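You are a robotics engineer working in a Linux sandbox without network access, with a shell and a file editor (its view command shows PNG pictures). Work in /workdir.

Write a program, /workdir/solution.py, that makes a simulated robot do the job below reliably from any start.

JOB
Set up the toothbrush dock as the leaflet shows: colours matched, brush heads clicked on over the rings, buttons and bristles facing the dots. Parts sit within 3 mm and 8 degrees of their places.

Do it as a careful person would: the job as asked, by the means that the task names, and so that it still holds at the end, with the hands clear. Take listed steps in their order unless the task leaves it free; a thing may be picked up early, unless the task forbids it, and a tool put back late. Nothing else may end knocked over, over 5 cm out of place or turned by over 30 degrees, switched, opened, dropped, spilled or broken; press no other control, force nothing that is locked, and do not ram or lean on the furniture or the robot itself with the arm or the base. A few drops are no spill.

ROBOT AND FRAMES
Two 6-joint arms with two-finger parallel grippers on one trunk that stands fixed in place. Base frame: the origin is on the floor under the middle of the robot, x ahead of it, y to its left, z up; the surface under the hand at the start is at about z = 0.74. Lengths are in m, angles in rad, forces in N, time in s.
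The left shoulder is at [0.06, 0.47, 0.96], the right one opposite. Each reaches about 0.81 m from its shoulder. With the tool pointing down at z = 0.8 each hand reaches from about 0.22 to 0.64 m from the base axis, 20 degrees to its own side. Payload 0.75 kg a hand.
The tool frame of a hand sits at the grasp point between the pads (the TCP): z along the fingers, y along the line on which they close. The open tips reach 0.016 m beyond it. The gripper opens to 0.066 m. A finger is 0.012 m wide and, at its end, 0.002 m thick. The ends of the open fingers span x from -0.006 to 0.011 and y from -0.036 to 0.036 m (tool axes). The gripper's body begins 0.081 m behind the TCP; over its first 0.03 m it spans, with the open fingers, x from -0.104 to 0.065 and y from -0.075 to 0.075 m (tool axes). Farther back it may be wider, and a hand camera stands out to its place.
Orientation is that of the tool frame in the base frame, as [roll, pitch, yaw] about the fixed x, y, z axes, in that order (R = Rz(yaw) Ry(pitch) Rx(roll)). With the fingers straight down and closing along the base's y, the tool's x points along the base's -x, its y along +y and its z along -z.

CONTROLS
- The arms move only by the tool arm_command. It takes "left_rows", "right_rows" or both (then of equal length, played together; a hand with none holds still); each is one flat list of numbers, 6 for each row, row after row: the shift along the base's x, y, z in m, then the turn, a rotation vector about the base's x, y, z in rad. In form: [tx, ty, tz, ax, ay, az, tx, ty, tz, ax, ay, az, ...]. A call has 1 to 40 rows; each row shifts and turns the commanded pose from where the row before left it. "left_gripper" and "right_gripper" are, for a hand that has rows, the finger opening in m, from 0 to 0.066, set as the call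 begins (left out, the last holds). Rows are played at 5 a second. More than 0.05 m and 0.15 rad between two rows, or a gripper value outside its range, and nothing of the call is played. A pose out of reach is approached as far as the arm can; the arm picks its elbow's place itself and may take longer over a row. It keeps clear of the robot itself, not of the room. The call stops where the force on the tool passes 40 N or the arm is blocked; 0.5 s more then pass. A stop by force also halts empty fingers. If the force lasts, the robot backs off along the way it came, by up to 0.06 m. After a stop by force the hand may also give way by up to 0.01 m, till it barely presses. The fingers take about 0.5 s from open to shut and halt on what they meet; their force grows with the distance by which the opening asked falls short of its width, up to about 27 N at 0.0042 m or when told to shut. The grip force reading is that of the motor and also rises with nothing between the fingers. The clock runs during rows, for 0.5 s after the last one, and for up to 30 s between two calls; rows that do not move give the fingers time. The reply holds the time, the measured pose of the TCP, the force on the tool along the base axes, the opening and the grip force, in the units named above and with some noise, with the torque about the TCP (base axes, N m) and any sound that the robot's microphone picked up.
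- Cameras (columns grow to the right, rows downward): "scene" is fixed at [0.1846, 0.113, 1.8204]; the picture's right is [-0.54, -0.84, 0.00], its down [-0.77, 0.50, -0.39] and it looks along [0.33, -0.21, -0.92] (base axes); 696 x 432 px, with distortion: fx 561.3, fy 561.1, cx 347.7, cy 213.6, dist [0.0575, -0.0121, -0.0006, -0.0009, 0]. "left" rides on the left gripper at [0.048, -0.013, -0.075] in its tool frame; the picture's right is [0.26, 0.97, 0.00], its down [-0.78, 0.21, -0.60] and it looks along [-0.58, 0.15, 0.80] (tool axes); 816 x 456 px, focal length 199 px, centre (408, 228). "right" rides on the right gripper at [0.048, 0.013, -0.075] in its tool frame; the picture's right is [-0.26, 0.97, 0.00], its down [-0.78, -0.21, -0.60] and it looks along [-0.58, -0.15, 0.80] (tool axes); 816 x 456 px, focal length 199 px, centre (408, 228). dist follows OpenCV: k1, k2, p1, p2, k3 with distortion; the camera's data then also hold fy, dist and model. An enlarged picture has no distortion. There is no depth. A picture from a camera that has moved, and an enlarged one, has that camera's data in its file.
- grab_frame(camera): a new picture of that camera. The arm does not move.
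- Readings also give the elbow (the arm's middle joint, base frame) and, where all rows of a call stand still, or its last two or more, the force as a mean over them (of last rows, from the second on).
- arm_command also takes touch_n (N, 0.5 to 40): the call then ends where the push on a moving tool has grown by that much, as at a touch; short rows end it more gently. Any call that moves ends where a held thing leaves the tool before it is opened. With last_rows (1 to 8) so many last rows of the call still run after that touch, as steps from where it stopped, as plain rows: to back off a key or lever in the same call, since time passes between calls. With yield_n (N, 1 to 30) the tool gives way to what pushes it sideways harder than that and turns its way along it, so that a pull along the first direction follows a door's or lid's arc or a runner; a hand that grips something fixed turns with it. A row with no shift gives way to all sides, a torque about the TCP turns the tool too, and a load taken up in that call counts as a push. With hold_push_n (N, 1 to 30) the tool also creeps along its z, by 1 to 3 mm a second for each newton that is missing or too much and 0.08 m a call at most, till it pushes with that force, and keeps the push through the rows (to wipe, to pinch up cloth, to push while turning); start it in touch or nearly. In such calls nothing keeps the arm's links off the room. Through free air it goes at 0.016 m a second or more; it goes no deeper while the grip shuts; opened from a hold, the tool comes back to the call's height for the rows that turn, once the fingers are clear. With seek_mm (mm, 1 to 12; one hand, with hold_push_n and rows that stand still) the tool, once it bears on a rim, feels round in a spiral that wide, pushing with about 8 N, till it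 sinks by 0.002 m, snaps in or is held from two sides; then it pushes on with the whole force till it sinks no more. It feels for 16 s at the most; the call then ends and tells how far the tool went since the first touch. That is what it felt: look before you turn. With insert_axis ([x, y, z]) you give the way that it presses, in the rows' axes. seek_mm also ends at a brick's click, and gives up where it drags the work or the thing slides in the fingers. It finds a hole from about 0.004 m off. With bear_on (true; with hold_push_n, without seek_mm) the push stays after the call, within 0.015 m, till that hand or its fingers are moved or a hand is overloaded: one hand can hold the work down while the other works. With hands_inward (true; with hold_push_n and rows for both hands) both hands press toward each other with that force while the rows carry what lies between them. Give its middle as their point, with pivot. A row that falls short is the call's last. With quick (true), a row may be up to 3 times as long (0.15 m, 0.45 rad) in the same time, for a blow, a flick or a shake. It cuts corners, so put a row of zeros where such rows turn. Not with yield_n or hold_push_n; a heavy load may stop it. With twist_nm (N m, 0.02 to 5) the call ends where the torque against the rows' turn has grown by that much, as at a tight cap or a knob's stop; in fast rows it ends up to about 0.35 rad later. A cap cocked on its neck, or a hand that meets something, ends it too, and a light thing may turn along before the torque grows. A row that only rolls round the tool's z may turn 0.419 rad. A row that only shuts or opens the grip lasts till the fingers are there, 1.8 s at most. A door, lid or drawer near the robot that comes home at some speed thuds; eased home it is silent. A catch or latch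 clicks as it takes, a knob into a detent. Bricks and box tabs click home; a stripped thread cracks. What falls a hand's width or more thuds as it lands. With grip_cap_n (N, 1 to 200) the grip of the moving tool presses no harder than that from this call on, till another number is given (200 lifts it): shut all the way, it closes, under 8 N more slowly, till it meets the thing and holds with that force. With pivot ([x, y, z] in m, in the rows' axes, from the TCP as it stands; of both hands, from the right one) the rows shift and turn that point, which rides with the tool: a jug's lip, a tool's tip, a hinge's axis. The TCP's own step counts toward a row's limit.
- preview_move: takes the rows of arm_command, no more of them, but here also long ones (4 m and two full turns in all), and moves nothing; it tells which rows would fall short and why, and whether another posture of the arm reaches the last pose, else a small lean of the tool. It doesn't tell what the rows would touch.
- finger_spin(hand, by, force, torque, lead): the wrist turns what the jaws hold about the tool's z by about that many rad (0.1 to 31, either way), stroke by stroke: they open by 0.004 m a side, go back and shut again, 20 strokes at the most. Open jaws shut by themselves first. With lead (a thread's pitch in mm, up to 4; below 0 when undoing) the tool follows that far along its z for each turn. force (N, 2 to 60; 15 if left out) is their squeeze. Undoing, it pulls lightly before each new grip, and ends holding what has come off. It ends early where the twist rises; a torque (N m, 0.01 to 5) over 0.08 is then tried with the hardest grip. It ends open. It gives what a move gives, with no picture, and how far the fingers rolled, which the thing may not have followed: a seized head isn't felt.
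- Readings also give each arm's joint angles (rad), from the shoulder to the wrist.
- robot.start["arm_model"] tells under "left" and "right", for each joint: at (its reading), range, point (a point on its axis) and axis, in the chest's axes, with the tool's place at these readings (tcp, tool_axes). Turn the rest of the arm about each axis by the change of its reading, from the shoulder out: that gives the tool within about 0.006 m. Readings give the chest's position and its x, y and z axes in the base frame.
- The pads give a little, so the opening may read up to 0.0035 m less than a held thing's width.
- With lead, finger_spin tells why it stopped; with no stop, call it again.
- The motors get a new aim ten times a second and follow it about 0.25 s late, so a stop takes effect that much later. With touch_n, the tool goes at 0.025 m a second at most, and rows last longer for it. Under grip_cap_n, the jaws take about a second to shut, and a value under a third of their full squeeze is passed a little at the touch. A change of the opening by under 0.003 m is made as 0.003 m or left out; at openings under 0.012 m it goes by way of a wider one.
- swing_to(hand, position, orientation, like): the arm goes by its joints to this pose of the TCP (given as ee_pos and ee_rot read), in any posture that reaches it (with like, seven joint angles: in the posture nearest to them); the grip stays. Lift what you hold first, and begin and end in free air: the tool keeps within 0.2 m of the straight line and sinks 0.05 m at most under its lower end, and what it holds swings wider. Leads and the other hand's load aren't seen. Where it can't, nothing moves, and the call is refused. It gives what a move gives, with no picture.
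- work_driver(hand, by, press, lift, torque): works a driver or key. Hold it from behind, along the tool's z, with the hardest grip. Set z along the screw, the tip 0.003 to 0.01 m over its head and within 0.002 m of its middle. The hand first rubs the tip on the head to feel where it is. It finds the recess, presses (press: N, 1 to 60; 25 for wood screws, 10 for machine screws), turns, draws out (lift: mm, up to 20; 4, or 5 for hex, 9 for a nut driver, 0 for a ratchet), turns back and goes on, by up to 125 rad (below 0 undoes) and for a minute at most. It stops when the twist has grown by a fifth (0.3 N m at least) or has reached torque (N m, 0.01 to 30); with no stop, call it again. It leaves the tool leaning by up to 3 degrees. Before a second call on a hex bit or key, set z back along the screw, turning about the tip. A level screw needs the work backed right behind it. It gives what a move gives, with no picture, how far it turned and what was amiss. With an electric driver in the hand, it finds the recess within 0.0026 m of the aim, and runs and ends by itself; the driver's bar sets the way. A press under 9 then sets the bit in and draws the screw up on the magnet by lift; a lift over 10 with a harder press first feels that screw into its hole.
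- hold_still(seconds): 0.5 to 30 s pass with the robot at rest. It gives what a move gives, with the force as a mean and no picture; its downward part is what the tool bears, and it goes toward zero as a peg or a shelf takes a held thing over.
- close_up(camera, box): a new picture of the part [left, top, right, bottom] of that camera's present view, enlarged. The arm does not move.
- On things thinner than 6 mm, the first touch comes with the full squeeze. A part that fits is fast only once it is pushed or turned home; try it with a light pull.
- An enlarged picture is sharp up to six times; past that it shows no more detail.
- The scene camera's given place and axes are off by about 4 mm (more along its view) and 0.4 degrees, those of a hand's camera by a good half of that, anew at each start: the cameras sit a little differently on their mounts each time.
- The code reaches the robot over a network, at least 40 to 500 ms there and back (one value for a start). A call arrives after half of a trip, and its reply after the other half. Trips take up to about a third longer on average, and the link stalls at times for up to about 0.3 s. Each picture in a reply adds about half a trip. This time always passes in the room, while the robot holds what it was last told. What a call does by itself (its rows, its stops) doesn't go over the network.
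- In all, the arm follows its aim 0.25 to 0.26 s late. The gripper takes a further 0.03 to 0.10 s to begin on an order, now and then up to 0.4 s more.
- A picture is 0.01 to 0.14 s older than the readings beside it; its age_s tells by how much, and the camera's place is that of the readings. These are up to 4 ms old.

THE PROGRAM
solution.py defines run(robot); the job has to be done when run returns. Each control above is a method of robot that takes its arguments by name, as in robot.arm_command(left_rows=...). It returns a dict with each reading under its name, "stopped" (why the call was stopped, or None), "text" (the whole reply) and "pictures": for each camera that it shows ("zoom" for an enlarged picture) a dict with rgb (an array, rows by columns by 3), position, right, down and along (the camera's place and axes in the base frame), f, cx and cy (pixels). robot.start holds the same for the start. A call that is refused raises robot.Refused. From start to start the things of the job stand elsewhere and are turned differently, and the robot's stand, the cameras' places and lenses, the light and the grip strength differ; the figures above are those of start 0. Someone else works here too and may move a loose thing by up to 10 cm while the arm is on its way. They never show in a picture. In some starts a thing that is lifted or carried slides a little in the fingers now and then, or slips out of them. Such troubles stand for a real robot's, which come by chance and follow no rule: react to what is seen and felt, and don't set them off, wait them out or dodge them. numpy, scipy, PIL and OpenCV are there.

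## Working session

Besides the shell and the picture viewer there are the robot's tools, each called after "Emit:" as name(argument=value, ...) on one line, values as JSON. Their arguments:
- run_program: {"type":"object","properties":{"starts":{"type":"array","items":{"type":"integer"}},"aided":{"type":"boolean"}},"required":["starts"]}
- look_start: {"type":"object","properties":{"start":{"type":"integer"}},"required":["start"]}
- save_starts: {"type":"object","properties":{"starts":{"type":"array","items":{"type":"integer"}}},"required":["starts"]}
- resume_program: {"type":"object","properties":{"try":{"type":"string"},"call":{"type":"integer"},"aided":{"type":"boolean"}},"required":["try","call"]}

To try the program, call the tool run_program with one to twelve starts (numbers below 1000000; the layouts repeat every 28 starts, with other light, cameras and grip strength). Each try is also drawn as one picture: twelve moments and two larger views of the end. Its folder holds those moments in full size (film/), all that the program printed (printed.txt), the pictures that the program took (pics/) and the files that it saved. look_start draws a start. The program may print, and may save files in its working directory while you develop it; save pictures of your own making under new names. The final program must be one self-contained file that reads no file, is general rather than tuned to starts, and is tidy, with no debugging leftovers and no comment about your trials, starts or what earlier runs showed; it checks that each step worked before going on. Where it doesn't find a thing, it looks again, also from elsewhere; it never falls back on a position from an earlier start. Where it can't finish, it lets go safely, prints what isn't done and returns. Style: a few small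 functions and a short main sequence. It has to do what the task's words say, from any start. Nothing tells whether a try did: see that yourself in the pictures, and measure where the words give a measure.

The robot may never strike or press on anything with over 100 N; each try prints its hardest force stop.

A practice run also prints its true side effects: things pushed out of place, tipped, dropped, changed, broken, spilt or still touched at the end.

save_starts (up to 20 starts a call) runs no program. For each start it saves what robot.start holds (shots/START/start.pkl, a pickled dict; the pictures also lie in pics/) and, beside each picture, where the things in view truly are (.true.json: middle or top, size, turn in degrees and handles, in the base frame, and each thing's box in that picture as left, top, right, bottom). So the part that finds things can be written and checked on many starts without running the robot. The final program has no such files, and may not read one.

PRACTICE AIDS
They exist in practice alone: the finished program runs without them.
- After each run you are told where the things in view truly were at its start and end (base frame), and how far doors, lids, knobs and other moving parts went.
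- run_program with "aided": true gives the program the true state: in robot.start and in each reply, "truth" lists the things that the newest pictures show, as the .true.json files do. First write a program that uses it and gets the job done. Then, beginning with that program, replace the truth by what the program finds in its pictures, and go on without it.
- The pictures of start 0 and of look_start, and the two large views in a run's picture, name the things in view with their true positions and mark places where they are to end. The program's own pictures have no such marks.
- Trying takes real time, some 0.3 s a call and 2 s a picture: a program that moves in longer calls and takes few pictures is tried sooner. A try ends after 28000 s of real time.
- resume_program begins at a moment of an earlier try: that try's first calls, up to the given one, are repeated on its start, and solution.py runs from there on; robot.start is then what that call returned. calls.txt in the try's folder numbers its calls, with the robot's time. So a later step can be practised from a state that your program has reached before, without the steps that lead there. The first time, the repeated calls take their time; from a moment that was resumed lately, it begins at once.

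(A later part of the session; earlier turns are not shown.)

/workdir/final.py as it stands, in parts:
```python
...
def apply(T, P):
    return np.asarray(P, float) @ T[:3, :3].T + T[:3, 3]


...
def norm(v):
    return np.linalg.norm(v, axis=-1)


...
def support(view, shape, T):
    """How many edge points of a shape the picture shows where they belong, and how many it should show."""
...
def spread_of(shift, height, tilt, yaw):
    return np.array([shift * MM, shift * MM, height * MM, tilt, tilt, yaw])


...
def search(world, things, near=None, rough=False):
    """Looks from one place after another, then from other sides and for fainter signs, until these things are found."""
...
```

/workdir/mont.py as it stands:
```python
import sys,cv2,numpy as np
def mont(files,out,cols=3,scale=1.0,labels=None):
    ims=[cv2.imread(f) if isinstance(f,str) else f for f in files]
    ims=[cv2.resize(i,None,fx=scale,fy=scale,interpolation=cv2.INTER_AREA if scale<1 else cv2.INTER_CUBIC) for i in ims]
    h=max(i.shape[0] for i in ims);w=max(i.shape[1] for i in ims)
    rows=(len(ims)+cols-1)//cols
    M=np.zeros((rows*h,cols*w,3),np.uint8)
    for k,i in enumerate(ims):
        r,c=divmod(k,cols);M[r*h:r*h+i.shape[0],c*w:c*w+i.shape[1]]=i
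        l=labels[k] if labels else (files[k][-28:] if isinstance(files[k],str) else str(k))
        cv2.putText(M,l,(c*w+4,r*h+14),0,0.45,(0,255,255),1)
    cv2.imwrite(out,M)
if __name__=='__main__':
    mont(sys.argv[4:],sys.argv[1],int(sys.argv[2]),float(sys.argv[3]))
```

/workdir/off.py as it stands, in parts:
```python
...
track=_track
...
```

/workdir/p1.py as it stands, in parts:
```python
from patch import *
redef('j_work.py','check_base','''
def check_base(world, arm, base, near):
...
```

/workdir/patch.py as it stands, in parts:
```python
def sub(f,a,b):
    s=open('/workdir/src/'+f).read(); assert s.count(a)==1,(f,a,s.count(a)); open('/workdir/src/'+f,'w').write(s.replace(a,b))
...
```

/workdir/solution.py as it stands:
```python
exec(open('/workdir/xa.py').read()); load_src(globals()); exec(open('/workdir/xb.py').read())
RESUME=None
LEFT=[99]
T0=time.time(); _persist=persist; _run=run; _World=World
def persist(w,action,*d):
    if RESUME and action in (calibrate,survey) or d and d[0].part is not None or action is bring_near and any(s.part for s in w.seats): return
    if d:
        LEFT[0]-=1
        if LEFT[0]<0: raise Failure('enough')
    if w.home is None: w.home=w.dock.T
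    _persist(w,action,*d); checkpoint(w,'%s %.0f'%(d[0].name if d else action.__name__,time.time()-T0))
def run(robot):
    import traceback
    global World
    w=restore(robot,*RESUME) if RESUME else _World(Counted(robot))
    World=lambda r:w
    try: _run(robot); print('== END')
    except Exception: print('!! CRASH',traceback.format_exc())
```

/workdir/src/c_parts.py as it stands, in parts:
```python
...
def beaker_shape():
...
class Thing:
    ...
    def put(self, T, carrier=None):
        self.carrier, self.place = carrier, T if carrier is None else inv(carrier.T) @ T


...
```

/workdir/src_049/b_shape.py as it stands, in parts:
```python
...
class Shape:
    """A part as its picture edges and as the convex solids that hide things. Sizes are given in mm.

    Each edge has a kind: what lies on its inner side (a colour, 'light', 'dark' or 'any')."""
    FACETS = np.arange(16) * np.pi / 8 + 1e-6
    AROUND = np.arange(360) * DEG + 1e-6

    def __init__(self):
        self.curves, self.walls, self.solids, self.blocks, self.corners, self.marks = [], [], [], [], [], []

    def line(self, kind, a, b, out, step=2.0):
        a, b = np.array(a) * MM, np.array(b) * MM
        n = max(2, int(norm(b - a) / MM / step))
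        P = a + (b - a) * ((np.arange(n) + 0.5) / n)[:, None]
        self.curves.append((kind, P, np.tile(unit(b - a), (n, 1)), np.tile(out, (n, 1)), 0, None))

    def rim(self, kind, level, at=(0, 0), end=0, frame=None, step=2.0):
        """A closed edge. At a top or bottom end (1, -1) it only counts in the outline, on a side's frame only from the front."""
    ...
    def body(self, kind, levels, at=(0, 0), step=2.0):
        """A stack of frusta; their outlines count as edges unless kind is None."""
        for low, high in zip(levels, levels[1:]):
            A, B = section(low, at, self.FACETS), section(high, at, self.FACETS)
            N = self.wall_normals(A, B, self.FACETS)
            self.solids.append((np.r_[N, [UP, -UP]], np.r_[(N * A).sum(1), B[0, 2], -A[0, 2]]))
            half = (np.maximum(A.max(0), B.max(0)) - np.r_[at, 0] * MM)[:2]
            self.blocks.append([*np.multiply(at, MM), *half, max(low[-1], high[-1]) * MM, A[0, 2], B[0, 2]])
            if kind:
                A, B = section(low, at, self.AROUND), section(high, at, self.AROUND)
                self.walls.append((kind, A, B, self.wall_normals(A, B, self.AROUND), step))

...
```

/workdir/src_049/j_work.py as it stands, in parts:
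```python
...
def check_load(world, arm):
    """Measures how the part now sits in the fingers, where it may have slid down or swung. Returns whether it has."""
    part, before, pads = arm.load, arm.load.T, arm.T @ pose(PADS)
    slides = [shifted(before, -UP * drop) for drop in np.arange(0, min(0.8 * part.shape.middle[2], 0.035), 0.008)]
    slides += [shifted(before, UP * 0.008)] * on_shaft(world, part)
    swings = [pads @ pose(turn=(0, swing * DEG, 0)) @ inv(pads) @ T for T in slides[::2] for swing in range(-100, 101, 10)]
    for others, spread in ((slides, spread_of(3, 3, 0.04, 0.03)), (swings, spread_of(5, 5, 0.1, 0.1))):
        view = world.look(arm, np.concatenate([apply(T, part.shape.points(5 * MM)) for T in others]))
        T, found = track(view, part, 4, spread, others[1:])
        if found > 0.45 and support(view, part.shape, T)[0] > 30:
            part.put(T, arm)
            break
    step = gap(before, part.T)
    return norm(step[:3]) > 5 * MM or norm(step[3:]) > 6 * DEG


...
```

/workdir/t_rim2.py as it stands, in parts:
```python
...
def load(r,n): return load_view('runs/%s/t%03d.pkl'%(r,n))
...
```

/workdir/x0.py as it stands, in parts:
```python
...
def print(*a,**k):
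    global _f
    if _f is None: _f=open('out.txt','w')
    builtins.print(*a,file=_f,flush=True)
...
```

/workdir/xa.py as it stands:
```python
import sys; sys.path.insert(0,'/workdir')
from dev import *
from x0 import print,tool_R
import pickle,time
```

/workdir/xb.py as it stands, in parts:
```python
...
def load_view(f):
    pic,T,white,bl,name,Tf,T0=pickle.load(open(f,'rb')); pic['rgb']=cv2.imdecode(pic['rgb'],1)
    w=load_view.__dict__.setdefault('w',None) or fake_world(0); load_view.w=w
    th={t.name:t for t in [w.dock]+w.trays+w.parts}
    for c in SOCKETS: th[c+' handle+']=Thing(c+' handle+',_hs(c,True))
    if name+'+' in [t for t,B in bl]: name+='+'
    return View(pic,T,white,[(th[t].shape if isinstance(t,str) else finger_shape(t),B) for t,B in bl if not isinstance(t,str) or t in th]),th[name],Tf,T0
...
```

```bash
cd /workdir && sed -n '/>> beaker/,/== checkpoint/p' runs/051_start210/out.txt | grep -v "pick miss" | cut -c1-160 | head -70; grep -E "^(>>|attempt [1-9])" runs/051_start19[78]/out.txt | cut -c6-120 | grep -B1 attempt
```

```text
>> beaker right 6.4 beaker [-1.2 -2.  74.5] lean 50
  t237 c651 beaker 0.68 [ 0.5  0.3  1.3 -0.5  3.4  0.1] z2.8 TRUE [-5.2  1.6 -1.3] dyaw 132.4 tilt 0
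  t238 c653 beaker 0.68 [-0.6 -1.1  0.8 -0.4 -1.3  0.4] z2.2 TRUE [-4.6  2.7 -2.1] dyaw 132.4 tilt 0
  t239 c655 beaker 0.77 [-0.5 -0.4  0.6 -0.4  0.2  0.2] z2.0 TRUE [-4.1  3.  -2.6] dyaw 132.4 tilt 0
  t240 c657 beaker 0.89 [ 0.   0.4  0.2 -3.4  1.8 -0.1] z1.7 TRUE [-4.2  2.5 -2.8] dyaw 132.4 tilt 0
width 48.0 50.0
  t241 c662 beaker 0.93 [-0.5 -0.2  0.3 -1.9  3.1 -0. ] z1.7 TRUE [-4.3  2.2 -2.8] dyaw 132.2 tilt 0
  > 5.1 beaker
  t242 c664 beaker 0.82 [-0.1 -0.  -0.  -1.7  1.1 -0.3] z1.7 TRUE [-6.8  1.  -1.6] dyaw 132.8 tilt 1
  t243 c665 dock 0.55 [-0.   2.7  0.9 -1.3 11.9 -3.5] z2.9 TRUE [-6.1 -0.7 -0.4] dyaw 1.2 tilt 0
  h 14.0 [ 0.5 -0.1 13.3  1.7 -5.  -2. ] [1.1, -0.6, 0.1]
  t244 c668 beaker 0.82 [ 0.  -0.  -0.   0.2  0.6 -0.3] z1.7 TRUE [-6.9  1.4 -1.3] dyaw 132.3 tilt 1
  t245 c669 dock 0.47 [-0.2 -0.7  1.   0.7  1.2  1. ] z2.8 TRUE [-6.   0.  -1.4] dyaw 1.1 tilt 0
  h 12.7 [-0.1  0.5 11.5 -0.9 -1.1 -4.9] [1.7, 1.0, -3.3]
  h 9.5 [-0.1 -0.3 10.2 -3.  -0.5 -6.2] [-3.8, -2.5, 1.6]
  h 6.3 [  1.7  -0.1   8.2  -0.9  -6.2 -10.3] [-0.2, 0.5, 0.7]
  h 3.1 [ -0.7   1.6   5.4   7.7   1.2 -10.3] [2.8, -0.3, 5.2]
  h -0.1 [ -0.8   2.    5.4  16.5   9.1 -14.1] [-11.1, -5.9, 5.4]
  h -3.3 [ -1.1   2.6   0.1  25.4  10.4 -11.9] [1.2, 1.4, 5.1]
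  t246 c676 beaker 0.44 [ -0.1  -0.1  -0.1 -44.2 -11.2   0.4] z1.7 TRUE [-6.5 -1.7 -1. ] dyaw 132.7 tilt 1
  t247 c677 beaker 0.72 [ -6.7  23.8  -0.5 -16.1  -4.9  -0.9] z1.0 TRUE [ -0.1 -24.4  -0.6] dyaw 132.8 tilt 1
Trying again: the beaker has slid in the fingers
  > 1.9 beaker
  t248 c681 beaker 0.48 [ -0.1  -1.9   0.7 -24.7  -1.6   0.2] z1.7 TRUE [ -6.2 -24.   -0.6] dyaw 133.0 tilt 1
  t249 c682 dock 0.22 [-0.3 -1.8  0.2 -5.5 -3.8 -3.2] z3.0 TRUE [-5.6  1.7 -1.5] dyaw 1.3 tilt 0
  t250 c683 dock 0.24 [-0.1 -1.6  0.   1.5 -1.  -2.9] z1.0 TRUE [-5.9  1.7 -1.4] dyaw 1.3 tilt 0
Trying again: the dock is not where it was
  t251 c688 dock OK 440/574/560 col 0.10 z2.3 at [444.2 -71.9 740.2] yaw 23 tilt 0 lead 306 TRUE [-5.2  2.   0.3] dyaw 1.0 tilt 0
  > 2.0 beaker
  t252 c690 beaker 0.46 [  0.5  -0.2  -0.1 -21.8  -6.6   0.2] z1.7 TRUE [ -5.9 -23.2  -0.9] dyaw 133.8 tilt 3
  t253 c691 dock 0.16 [-0.4 -0.9  1.6  8.1  2.9 -2.7] z2.9 TRUE [-4.8  3.  -1.1] dyaw 1.2 tilt 0
  t254 c692 dock 0.25 [ -1.9  -4.5   3.9  15.4  -1.4 -15.2] z1.0 TRUE [-3.3  6.7 -3.4] dyaw 1.9 tilt 0
Trying again: the dock is not where it was
  t255 c698 dock OK 445/576/560 col 0.11 z2.3 at [444.  -71.7 740.1] yaw 23 tilt 0 lead 314 TRUE [-5.   1.8  0.4] dyaw 1.0 tilt 0
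  > 1.8 beaker
  t256 c700 beaker 0.49 [-0.  -0.1 -0.  -1.3  2.5 -0.1] z1.7 TRUE [ -6.6 -22.2  -2. ] dyaw 134.0 tilt 5
  t257 c701 dock 0.22 [ 0.2 -0.7  1.8  7.7  5.  -5.4] z2.9 TRUE [-5.3  2.6 -1.3] dyaw 1.3 tilt 0
  t258 c702 dock 0.25 [-0.3 -1.6  2.  10.7  1.4 -8.1] z1.0 TRUE [-4.7  3.6 -1.5] dyaw 1.5 tilt 0
Trying again: the dock is not where it was
  t259 c708 dock OK 434/577/560 col 0.10 z2.3 at [443.8 -71.8 740.1] yaw 23 tilt 0 lead 291 TRUE [-4.8  1.8  0.4] dyaw 1.0 tilt 0
  > 1.8 beaker
  t260 c710 beaker 0.39 [  0.7  -0.3  -0.5 -24.5 -10.6   0. ] z1.7 TRUE [ -6.4 -21.2  -2.6] dyaw 135.6 tilt 9
  t261 c711 beaker 0.55 [  0.6   1.3  -1.1 -57.7   0.2   0.9] z1.0 TRUE [ -5.9 -24.3  -1.9] dyaw 135.5 tilt 9
  t262 c712 dock 0.21 [-0.3 -1.9  2.  13.  -1.4 -8. ] z2.9 TRUE [-4.5  4.  -1.5] dyaw 1.5 tilt 0
  t263 c713 dock 0.30 [ 1.   0.6  1.4  0.8  3.3 -3. ] z1.0 TRUE [-5.8  1.2 -0.9] dyaw 1.2 tilt 0
Trying again: the dock is not where it was
  t264 c719 dock OK 433/576/560 col 0.10 z2.3 at [444.  -71.7 740.2] yaw 23 tilt 0 lead 290 TRUE [-5.   1.8  0.3] dyaw 1.0 tilt 0
  > 1.8 beaker
  t265 c721 beaker 0.42 [  0.1  -1.8  -0.1  -4.5 -12.6   0.1] z1.7 TRUE [ -6.3 -23.1  -3.2] dyaw 135.1 tilt 12
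  t266 c722 beaker 0.50 [ 0.3  0.2  0.  -1.2  1.5 -1. ] z1.0 TRUE [ -7.2 -25.1  -3.3] dyaw 135.1 tilt 12
  t267 c723 dock 0.24 [  0.1   0.1   2.2 -11.    4.8  -2.4] z2.8 TRUE [-5.2  1.4 -1.7] dyaw 1.1 tilt 0
  t268 c724 dock 0.29 [ 0.4 -0.1  1.6  8.5  8.4 -7.4] z1.0 TRUE [-5.5  2.  -1.1] dyaw 1.4 tilt 0
Trying again: the dock is not where it was
  t269 c730 dock OK 437/575/560 col 0.11 z2.2 at [443.9 -71.7 740. ] yaw 23 tilt 0 lead 299 TRUE [-4.9  1.7  0.5] dyaw 1.0 tilt 0
  > 1.8 beaker
  t270 c732 beaker 0.45 [-0.4 -0.8  0.1  2.8  0.9  0. ] z1.7 TRUE [ -6.5 -23.7  -3.2] dyaw 135.5 tilt 12
  t271 c733 dock 0.30 [ 0.3 -0.1  1.6  8.7  8.2 -9.1] z2.9 TRUE [-5.3  2.  -1.1] dyaw 1.5 tilt 0
  t272 c734 dock 0.29 [ 0.6 -0.   1.5  7.5  8.1 -6.4] z1.0 TRUE [-5.6  1.8 -1. ] dyaw 1.4 tilt 0
Trying again: the dock is not where it was
  t273 c739 dock OK 450/578/560 col 0.10 z2.3 at [443.8 -71.8 740.1] yaw 23 tilt 0 lead 322 TRUE [-4.8  1.9  0.4] dyaw 1.0 tilt 0
  > 1.8 beaker
  t274 c741 beaker 0.45 [-0.  -0.5 -0.   2.1 -0.1  0. ] z1.7 TRUE [ -5.9 -23.2  -2.6] dyaw 135.9 tilt 12
  t275 c742 dock 0.25 [ 0.3 -0.   1.6  8.4  8.8 -6.7] z2.9 TRUE [-5.3  2.  -1.1] dyaw 1.4 tilt 0
  t276 c743 dock 0.29 [ 0.6  0.2  1.5  6.3  7.3 -4.4] z1.0 TRUE [-5.5  1.7 -1. ] dyaw 1.3 tilt 0
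Trying again: the dock is not where it was
  t277 c748 dock OK 443/578/560 col 0.12 z2.3 at [443.7 -71.9 740. ] yaw 23 tilt 0 lead 308 TRUE [-4.7  2.   0.5] dyaw 1.0 tilt 0
  > 1.8 beaker
  t278 c750 beaker 0.21 [  0.8  -1.8   0.7   4.8 -13.   -0.2] z1.7 TRUE [ -5.8 -16.5 -11.3] dyaw 136.9 tilt 17
  t279 c751 beaker 0.64 [  1.3 -10.4  -8.6 195.1  -5.   -1.2] z1.0 TRUE [-6.8 -0.3 -1.5] dyaw 136.9 tilt 17
Trying again: the beaker has slid in the fingers
051_start197/out.txt:>> blue handle right 0.3 blue handle [ 0.   0.  82.9] lean 30
051_start197/out.txt:attempt 1 blue handle [ 2.2 -0.8  0.2  0.1  2.1  4.5]
--
051_start197/out.txt:>> pink handle right 0.3 pink handle [ 0.   0.  82.9] lean 30
051_start197/out.txt:attempt 1 pink handle [ 3.2 -0.6 17.9 -3.7  3.2 -7. ]
051_start197/out.txt:attempt 2 pink handle [ 2.5 -0.6 17.8 -5.  18.8 -2.3]
051_start197/out.txt:attempt 3 pink handle [-0.5  0.6 17.6  9.1 41.1  9.1]
051_start197/out.txt:attempt 4 pink handle [ 0.3 -0.8  0.   4.2 -4.6 -2.6]
--
051_start197/out.txt:>> blue brush head right 2.5 blue brush head [ 0.7  0.7 21.6] lean 15
051_start197/out.txt:attempt 1 head [-0.4  0.   5.4 19.1 -8.6  0.4]
--
051_start197/out.txt:>> timer left 0.6 timer [ 0.6 -2.4 82.4] lean 40
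051_start197/out.txt:attempt 1 timer [ 0.8 -0.8 12.7 16.6 11.1  5.2]
051_start197/out.txt:attempt 2 timer [ 1.2 -1.5 14.2 19.3 19.6  1.9]
051_start197/out.txt:attempt 3 timer [  2.9  -1.7   0.4  -1.2 -16.7   7. ]
--
051_start198/out.txt:>> yellow handle right 0.1 yellow handle [ 0.   0.  82.9] lean 30
051_start198/out.txt:attempt 1 yellow handle [ 1.6  1.1 19.3 -7.6 15.7 -1.3]
051_start198/out.txt:attempt 2 yellow handle [ 0.9  0.6 17.5 -6.5  9.2 -9.1]
051_start198/out.txt:attempt 3 yellow handle [  1.2   1.2  17.6 -18.9  11.4  -7.6]
--
051_start198/out.txt:>> teal handle left 0.3 teal handle [ 0.   0.  82.9] lean 30
051_start198/out.txt:attempt 1 teal handle [ 0.7 -3.3 20.1 -4.4  1.  -1. ]
051_start198/out.txt:attempt 2 teal handle [ 2.9 -0.8 18.2 10.9 -2.1 -2.3]
051_start198/out.txt:attempt 3 teal handle [  3.2  -1.1  18.4   9.9   4.8 -15.9]
051_start198/out.txt:attempt 4 teal handle [ 0.   0.4  0.2 18.6 22.8  6.3]
```

```bash
cd /workdir && P=runs/051_start210; python3 mont.py v/a.png 2 0.8 $P/t244.jpg $P/t245.jpg $P/t246.jpg $P/t247.jpg $P/t248.jpg $P/t249.jpg; sed -n '/^def beaker_shape/,/^def /p' src/c_parts.py;  sed -n '/t279 /,/== checkpoint/p' runs/051_start210/out.txt | grep -v "pick miss" | cut -c1-160 | head -40
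```

```text
def beaker_shape():
    s = Shape()
    s.body("green", [(0, 25), (82, 25)])
    s.rim("green", (0, 25), end=-1)
    s.rim("green", (82, 25), end=1)
    s.rim("any", (82, 22.2), end=1)
    s.mark("green", circle(19, 6) + circle(19, 76), circle(40, 6) + circle(40, 76))
    return s


def tray_shape():
  t279 c751 beaker 0.64 [  1.3 -10.4  -8.6 195.1  -5.   -1.2] z1.0 TRUE [-6.8 -0.3 -1.5] dyaw 136.9 tilt 17
Trying again: the beaker has slid in the fingers
  > 4.7 beaker
  t280 c755 beaker 0.55 [ 0.1 -0.1  0.2  9.3 -7.1 -0.1] z1.8 TRUE [-6.4 -1.5 -1. ] dyaw 135.9 tilt 7
  t281 c756 dock 0.49 [ 0.9  2.1  1.3 -0.6  6.9 -2.2] z3.6 TRUE [-5.7 -0.2 -0.8] dyaw 1.1 tilt 0
  h 14.0 [-1.9 -0.8 12.9 -5.7  1.6  1. ] [10.7, 5.8, -2.2]
  t282 c759 beaker 0.55 [ 0.2  0.5 -0.3 19.5 -0.4 -0.1] z1.8 TRUE [-5.6 -1.  -0.7] dyaw 136.0 tilt 5
  t283 c760 dock 0.58 [-0.2 -0.5  0.8 -0.6 -0.5  1.9] z3.0 TRUE [-5.5  0.3 -1.5] dyaw 1.0 tilt 0
  h 12.7 [-0.9 -0.1 12.1 16.5 -0.4 -5.3] [1.6, 0.9, 1.1]
  h 9.5 [ 1.3  1.4 11.9 19.8 -6.7 -4.4] [-9.4, -5.7, -1.0]
  h 9.5 [-0.7 -0.6  7.  16.6 -4.2  0.9] [10.6, 5.8, -2.7]
  h 9.5 [ 1.  -0.2  8.3 18.7 -6.9 -3.8] [-4.9, -2.2, 1.0]
  h 9.5 [ 0.1 -0.2  9.6 18.6 -4.  -4. ] [11.1, 5.3, -2.3]
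  h 6.3 [-0.9 -1.1  5.8 18.5 -4.1 -2.4] [0.7, 0.1, 1.1]
  h 3.1 [ 0.2  0.2  5.4 21.5 -5.3 -7.8] [-1.8, -1.9, 0.5]
  h -0.1 [-0.8 -0.2  1.4 19.3 -1.8 -5.5] [-3.0, -1.7, 2.2]
  h -3.3 [ 0.4  0.6  1.3 19.3 -1.7 -9.3] [-8.4, -4.5, 2.3]
  t284 c770 beaker 0.56 [ 0.1 -2.7  0.3  6.8 12.1  0. ] z1.8 TRUE [-6.5  1.7 -1. ] dyaw 135.5 tilt 5
  t285 c771 dock 0.60 [ 0.3 -0.4  0.4  1.8  3.1  0.1] z2.6 TRUE [-5.8  0.8 -1.9] dyaw 1.0 tilt 0
attempt 0 beaker [ 0.7 -0.7  1.5 26.5  7.7 -7.7]
  t286 c775 dock 0.68 [-0.4  0.1  0.1 -3.4 -2.8 -1. ] z3.4 TRUE [-5.4  0.6 -2. ] dyaw 1.1 tilt 0
  t287 c776 beaker 0.76 [-0.2  1.  -0.7  5.7  5.3 -0.3] z2.3 TRUE [-6.   0.8 -1. ] dyaw 132.1 tilt 0
placed beaker beaker 0.76 [-0.2  1.  -0.7  5.7  5.3 -0.3]
== checkpoint 776 beaker 2395
```

View /workdir/v/a.png

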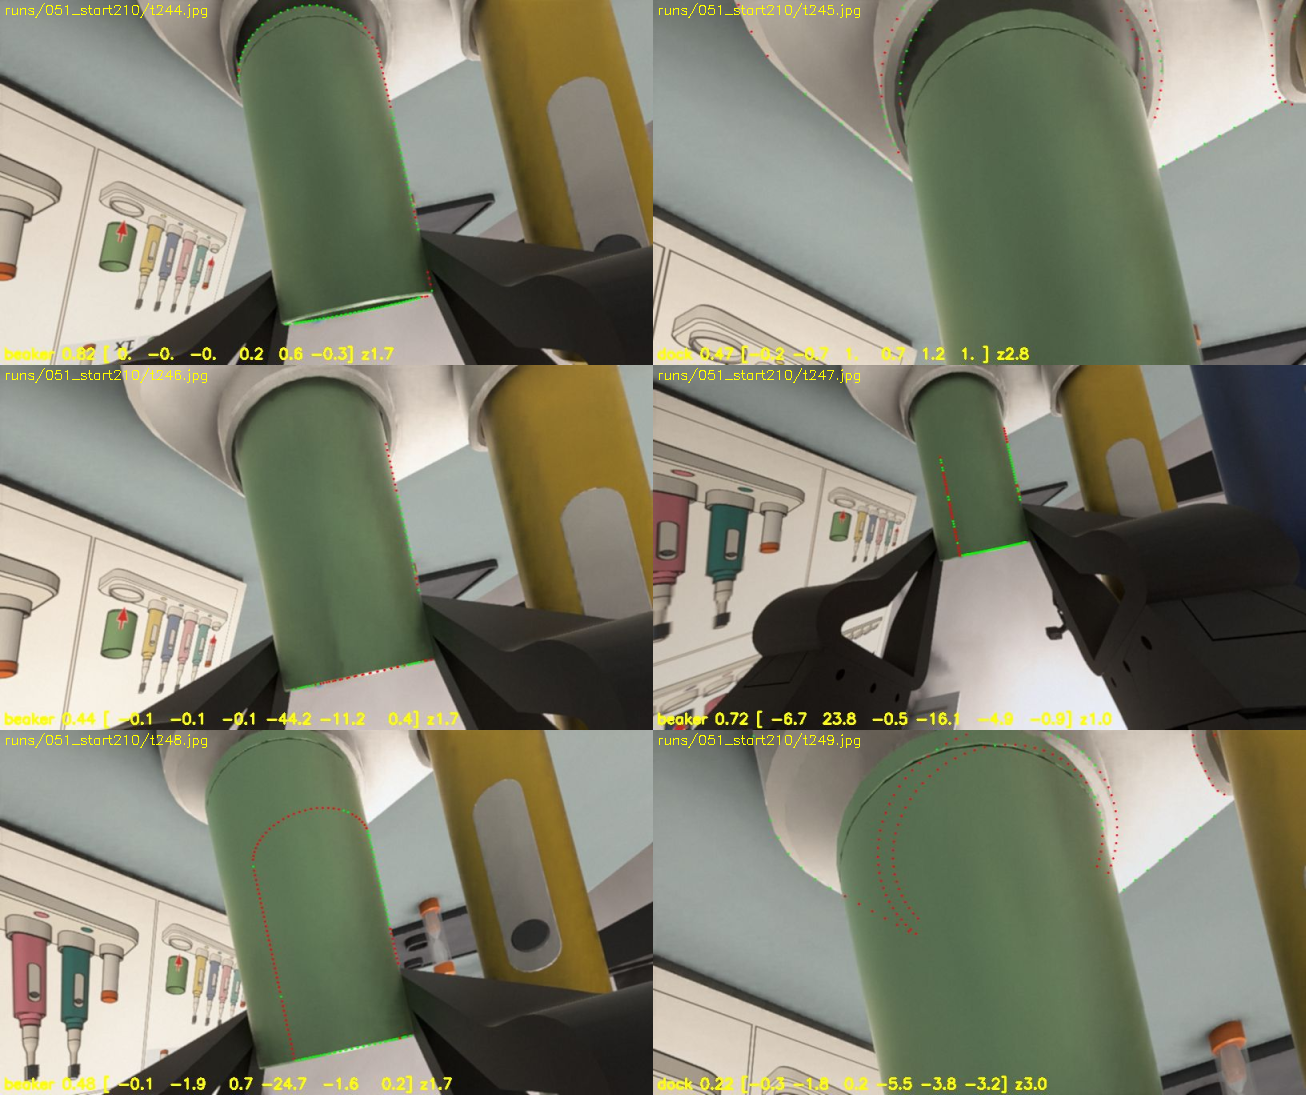

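```bash
cd /workdir && cat > /tmp/p.py <<'E'
exec(open('patch.py').read())
sub('b_shape.py','''    FACETS = np.arange(16) * np.pi / 8 + 1e-6
    AROUND = np.arange(360) * DEG + 1e-6

    def __init__(self):
''','''    AROUND = np.arange(360) * DEG + 1e-6

    def __init__(self, facets=16):
        self.facets = np.arange(facets) * 2 * np.pi / facets + 1e-6
''')
s=open('src/b_shape.py').read().replace('self.FACETS','self.facets'); open('src/b_shape.py','w').write(s)
sub('c_parts.py','''def beaker_shape():
    s = Shape()''','''def beaker_shape():
    s = Shape(facets=32)''')
sub('j_work.py','''        if found > 0.45 and support(view, part.shape, T)[0] > 30:
''','''        between_pads = norm(apply(inv(T), pads[:3, 3])[:2]) < 12 * MM
        if between_pads and found > 0.45 and support(view, part.shape, T)[0] > 30:
''')
E
python3 /tmp/p.py; grep -n FACETS src/*.py; cat > t_bk.py <<'E'
exec(open('off.py').read())
for n in (244,246,248):
    v,th,T,T0=load_view('runs/051_start210/t%d.pkl'%n)
    T1,f=track(v,(th.put(T0),th)[1],4,spread_of(3,3,.04,.03)); print(n,support(v,th.shape,T1),f,gap(T0,T1)*1e3)
E
python3 t_bk.py
cat > t_bias6.py <<'E'
import re,glob,pickle,numpy as np,sys,collections
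np.set_printoptions(precision=2,suppress=True,linewidth=170)
G=collections.defaultdict(list)
mid={'handle':(74,74.5),'timer':(40,40),'beaker':(41,41)}
for f in sorted(glob.glob('runs/04[2-9]*/out.txt')+glob.glob('runs/05*/out.txt')):
    L=open(f).read().split('\n'); d=f[:-7]; lean=side=None
    for i,l in enumerate(L):
        m=re.match(r'>> .* (left|right) .* lean (\d+)',l)
        if m: side,lean=m[1],int(m[2])
        m=re.match(r'attempt (\d+) (?:\w+ )?(handle|timer|beaker|head|ring) \[(.*)\]',l)
        if m:
            j=i-1
            while not L[j].startswith('  h '): j-=1
            k=j
            while L[k].startswith('  h '): k-=1
            hs=[(float(x.split()[1]),np.array(re.search(r'\[(.*?)\]',x)[1].split(),float)) for x in L[k+1:j+1]]
            e={'handle':20,'timer':14,'beaker':8,'head':16,'ring':8.5}[m[2]]
            pre=[o for h,o in hs if h>e]
            t=re.match(r'  t(\d+) c\d+ (?:\w+ )?'+m[2]+r'.*TRUE \[(.*)\]',L[k-1]); b=re.match(r'  t(\d+) c\d+ (?:\w+ )?(?:dock|handle).*TRUE \[(.*)\]',L[k])
            if not pre or not t or not b: continue
            a=pickle.load(open(d+'t%s.pkl'%t[1],'rb')); v=(a[5][:3,3]-a[1][:3,3])[:2]; u=v/np.linalg.norm(v); s=np.array([-u[1],u[0]])
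            ok=float(m[3].split()[2])<e-4
            tr=np.array(b[2].split(),float)-np.array(t[2].split(),float)
            if m[2]=='head': tr[:2]+=a[5][:2,1]*-1.95
            G[m[2]+('*' if m[2]=='head' and f>'runs/051' else ''),lean,ok].append((pre[-1][:2]@u,pre[-1][:2]@s,tr[:2]@u,tr[:2]@s,int(m[1])))
for k in sorted(G):
    R=np.array(G[k])
    if len(R)>2: print(k,len(R),'med',np.median(R,0),'sd',R.std(0))
E
python3 t_bias6.py
```

```text
244 [127 177] 0.7175141242937854 [-0.  -0.  -0.   0.5  4.4  0.1]
246 [ 90 137] 0.656934306569343 [  0.9  -3.5  -0.3 -36.2  -9.1   0.1]
248 [ 77 149] 0.5167785234899329 [ -0.1  -0.9   0.6 -24.6  -2.    0.2]
('beaker', 30, True) 27 med [0.07 0.19 1.15 0.21 0.  ] sd [0.52 0.36 0.96 0.72 0.19]
('beaker', 40, True) 7 med [-0.18  0.14  0.46 -0.04  0.  ] sd [0.42 0.76 0.9  0.53 0.  ]
('beaker', 50, True) 9 med [-0.11  0.11  1.39  0.49  0.  ] sd [0.42 0.81 0.91 0.76 0.  ]
('beaker', 62, False) 6 med [-0.57  0.32  1.47  0.56  2.5 ] sd [0.75 1.14 0.43 0.33 1.71]
('beaker', 62, True) 7 med [-0.15 -0.22  0.72  0.13  0.  ] sd [0.66 0.39 0.89 0.67 2.1 ]
('handle', 15, True) 17 med [ 0.07  0.01 -0.5  -0.3   0.  ] sd [0.47 0.31 0.52 0.41 0.32]
('handle', 20, True) 6 med [-0.37  0.04 -0.3   0.18  0.  ] sd [0.36 0.24 0.4  0.3  0.  ]
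('handle', 30, False) 84 med [-0.04  0.11  0.13 -0.31  1.  ] sd [0.73 0.6  0.62 0.63 1.66]
('handle', 30, True) 171 med [-0.07 -0.09  0.04 -0.11  0.  ] sd [0.52 0.55 0.61 0.66 1.03]
('handle', 40, False) 10 med [-0.21 -0.17 -0.05  0.07  1.5 ] sd [0.92 1.06 0.48 0.34 2.09]
('handle', 40, True) 25 med [ 0.07 -0.01 -0.05 -0.05  0.  ] sd [0.65 0.61 0.64 0.5  0.53]
('handle', 50, True) 6 med [-0.11 -0.29 -0.45  0.06  0.  ] sd [0.38 0.39 0.72 0.92 0.47]
('handle', 62, True) 4 med [ 0.41 -0.44 -0.37  0.07  0.  ] sd [0.65 0.75 0.42 0.63 0.43]
('head', 15, False) 12 med [-0.23 -0.03  1.03 -0.1   0.  ] sd [0.26 0.37 0.66 0.27 0.76]
('head', 15, True) 78 med [-0.01  0.03  1.09 -0.09  0.  ] sd [0.43 0.44 0.73 0.46 0.53]
('head', 30, False) 44 med [-0.12  0.05  1.3   0.13  0.  ] sd [0.51 0.63 1.52 0.61 1.41]
('head', 30, True) 56 med [0.08 0.08 1.12 0.18 0.  ] sd [0.4  0.41 0.8  0.52 0.98]
('head', 40, False) 11 med [-0.08  0.2   2.27 -0.11  0.  ] sd [0.33 0.49 0.49 0.35 1.38]
('head', 40, True) 19 med [-0.06 -0.07  2.11  0.19  0.  ] sd [0.21 0.36 0.59 0.44 1.14]
('head', 50, False) 12 med [ 0.08 -0.18  1.92  0.99  2.5 ] sd [0.57 0.56 0.27 0.23 1.85]
('head*', 15, True) 26 med [-0.05 -0.06  0.64  0.13  0.  ] sd [0.51 0.35 0.6  0.55 0.19]
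('head*', 30, True) 17 med [0.03 0.11 0.57 0.25 0.  ] sd [0.29 0.39 0.58 0.5  0.  ]
('head*', 40, True) 3 med [ 0.17 -0.27  2.34  0.42  0.  ] sd [0.72 0.47 0.69 0.13 0.  ]
('ring', 15, True) 35 med [ 0.17 -0.07  0.22 -0.13  0.  ] sd [0.48 0.33 0.51 0.55 0.  ]
('ring', 30, False) 6 med [-0.21 -0.23  0.09  0.1   0.  ] sd [0.64 0.43 0.61 0.19 0.37]
('ring', 30, True) 158 med [-0.06 -0.08  0.12  0.11  0.  ] sd [0.44 0.41 0.43 0.47 0.22]
('ring', 40, False) 6 med [ 0.33 -0.61  0.5   0.02  0.  ] sd [1.24 0.93 0.52 0.49 0.37]
('ring', 40, True) 16 med [-0.03  0.    0.54  0.12  0.  ] sd [0.37 0.48 0.5  0.55 0.6 ]
('timer', 40, False) 15 med [-0.16  0.24 -0.76 -1.5   1.  ] sd [1.35 1.5  0.73 0.45 1.87]
('timer', 40, True) 41 med [-0.13  0.05 -1.19 -0.31  0.  ] sd [0.46 0.54 0.87 0.97 0.68]
('timer', 50, False) 3 med [-0.4  -0.07 -0.87 -0.5   0.  ] sd [0.54 0.24 2.24 0.1  0.47]
('timer', 50, True) 11 med [-0.08 -0.16  0.4  -0.69  0.  ] sd [0.42 0.61 5.19 0.66 0.62]
```

```bash
cd /workdir && python3 build.py; grep -n "print(\|note\b\|#" final.py | grep -v "# ------" ; python3 -m pyflakes final.py 2>/dev/null | head; sed -n 1,20p final.py; sed -n '/^def tray_shape/,/^class Seat/p' final.py; sed -n '/^# -.* the parts\|^# -.*parts/,/^def dock_shape/p' final.py
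```

```text
unused local proposals score
1957 lines; longest 150
1831:            print("Trying again:", trouble)
1954:        print("Stopped:", failure)
1957:    print("Not in place: " + ", ".join(missing) if missing else "The dock is set up.")
"""Sets up the toothbrush dock: handles, rings, brush heads, then beaker and timer.

Parts are found and measured by fitting their outlines to the hand cameras' pictures. Every carry is
planned from those measurements, corrected by sight on the way, and checked before the next one begins.
"""
from contextlib import suppress

import cv2
import numpy as np
from scipy.ndimage import gaussian_filter1d
from scipy.optimize import least_squares
from scipy.spatial import ConvexHull
from scipy.spatial.transform import Rotation

MM = 1e-3
DEG = np.pi / 180
UP = np.array([0.0, 0.0, 1.0])
TABLE = 0.74


def tray_shape():
    s = Shape()
    s.rim("dark", (10.8, 104.8, 129.8, 12), end=1, step=5)
    s.rim("dark", (0, 105, 130, 12), end=-1, step=5)
    s.rim("dark", (9.8, 101, 126, 8), step=7)
    s.rim("light", (5, 101, 126, 8), step=7)
    for at, a, b in (((103, 0), 2, 130), ((-103, 0), 2, 130), ((0, 128), 105, 2), ((0, -128), 105, 2)):
        s.body(None, [(0, a, b, 1), (10.5, a, b, 1)], at)
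    border = np.array([(x, y, 0) for x in (-1, -0.4, 0.4, 1) for y in (-1, -0.4, 0.4, 1) if max(abs(x), abs(y)) == 1])
    s.mark("shade", border * [95, 120, 0], border * [117, 142, 0])
    return s


def stand_shape(a, b, r, height):
    s = Shape()
    s.body(None, [(0, a, b, r), (height, a, b, r)])
    return s


def brushes_shape():
    """The room that the four finished brushes take up on the dock."""
    s = Shape()
    for x in SOCKETS.values():
        s.body(None, [(22, 13), (146, 13)], (x, 6))
        s.body(None, [(146, 9), (235, 9)], (x, 6))
    return s


def finger_shape(opening):
    """Both fingers in the tool's frame."""
    s = Shape()
    for side in (-1, 1):
        def place(points):
            return [(x, side * (opening / MM / 2 + out), z) for x, out, z in points]
        s.line("dark", *place([(-1.9, 0, 15.5), (-20.9, 5, -40)]), (-1, 0, 0), step=1.5)
        s.line("dark", *place([(-1.9, 0, 15.5), (8.1, 0, 15.5)]), (0, 0, 1), step=0.7)
        s.line("dark", *place([(8.1, 1, 15.5), (17.3, 21, -30)]), (1, side, 0), step=1.5)
        s.hull(place([(x, out, 15.5) for x in (-1.9, 8.1) for out in (0, 1.5)]
                     + [(-25, 6.5, -54), (-25, 25, -54), (-20, 23, -36), (19, 5, -38), (19, 23, -36)]))
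        s.hull(place([(x, out, z) for x, z in ((19, -38), (26, -46), (26, -56), (18, -82), (-18, -82), (-25, -54))
                      for out in (6, 26)]))
    return s


FINGER_BALLS = np.array([(x, out, z, r) for xs, out, z, r in (
    ((-1, 3, 7), 1, 14.5, 1), ((-2.5, 3, 7.5), 2.3, 8, 2.2), ((-4.5, 2, 7.5), 4.5, 0, 3.5), ((-6, 1, 8), 7.5, -10, 5),
    ((-8, 8.5), 10.5, -22, 7), ((-11, 10), 14, -36, 9), ((-14, 1, 16), 16, -51, 10), ((-7, 7), 17, -66, 11))
    for x in xs]) * MM
BODY_BALLS = np.array([(x, y, -87, 17) for x in (-10, 10) for y in range(-63, 64, 21)]
                      + [(0, 0, -118, 36), (0, 0, -155, 40), (0, 0, -200, 45), (-50, 0, -115, 30), (-80, 0, -110, 35),
                         (48, 13, -87, 20), (48, -13, -87, 20)]) * MM


def hand_balls(opening):
    """Spheres (x, y, z, radius) that fill the gripper."""
    finger = FINGER_BALLS + [0, opening / 2, 0, 0]
    return np.r_[finger, finger * [1, -1, 1, 1], BODY_BALLS]


def standing(turns, span=2 * np.pi):
    return [upright(0 * UP, span * k / turns) for k in range(turns)]


def lying(radius, rolls=(0,), turns=36):
    return [T @ pose(UP * radius * MM, (np.pi / 2, 0, 0)) @ pose(turn=UP * roll * DEG) for T in standing(turns) for roll in rolls]


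class Thing:
    """Something on the table, with the stances in which it may rest.

    Its pose T is None while unknown, and follows what carries it."""

    def __init__(self, name, shape, stances=(), keyed=False):
        self.name, self.shape, self.stances, self.keyed = name, shape, stances, keyed
        self.kind, self.carrier, self.place = name.split()[-1], None, None

    @property
    def T(self):
        if self.carrier is None:
            return self.place
        return None if self.carrier.T is None else self.carrier.T @ self.place

    def put(self, T, carrier=None):
        self.carrier, self.place = carrier, T if carrier is None else inv(carrier.T) @ T


class Part(Thing):
    """A thing to be seated. grips lists for the fingers: height, width and depth (mm), turns about its axis (degrees), cost."""

    def __init__(self, name, shape, stances, grips, squeeze=200, keyed=False):
        super().__init__(name, shape, stances, keyed)
        self.grips, self.squeeze, self.failed, self.detours, self.clicked = grips, squeeze, [], 0, False


class Seat:
# ---------------------------------------------------------------- the parts

TINTS = {"teal": (-0.5, 0.27), "pink": (0.27, -0.06), "blue": (-0.17, 0.48), "yellow": (0.12, -0.85),
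         "green": (-0.2, -0.18), "orange": (0.36, -0.62), "sky": (-0.45, 0.45)}
TINTS = {name: np.array(value) for name, value in TINTS.items()}
SOCKETS = {"teal": -86, "pink": -42, "blue": 2, "yellow": 46}
STANDS = {"handle": (18, 16, 11, 12), "head": (1, 1, 1, 14)}
DOCK_FLOOR, TRAY_FLOOR = 22 * MM, 5 * MM
ANY_TURN = range(0, 360, 15)
BRISTLES_ASIDE = 4 * np.cos(np.radians(ANY_TURN)) ** 8
COLLAR_GRIPS = [(12, 14, 6.5, ANY_TURN, BRISTLES_ASIDE), (12, 14, 3.5, ANY_TURN, 3 + BRISTLES_ASIDE)]
NECK_GRIPS = [(40, 9, 6.5, ANY_TURN, 0)]


def dock_shape():
```

```bash
cd /workdir && cp final.py solution.py && cp final.py final_052.py && python3 -c "import solution; print(solution.run)"
```

```text
<function run at 0x7f92305e11c0>
```

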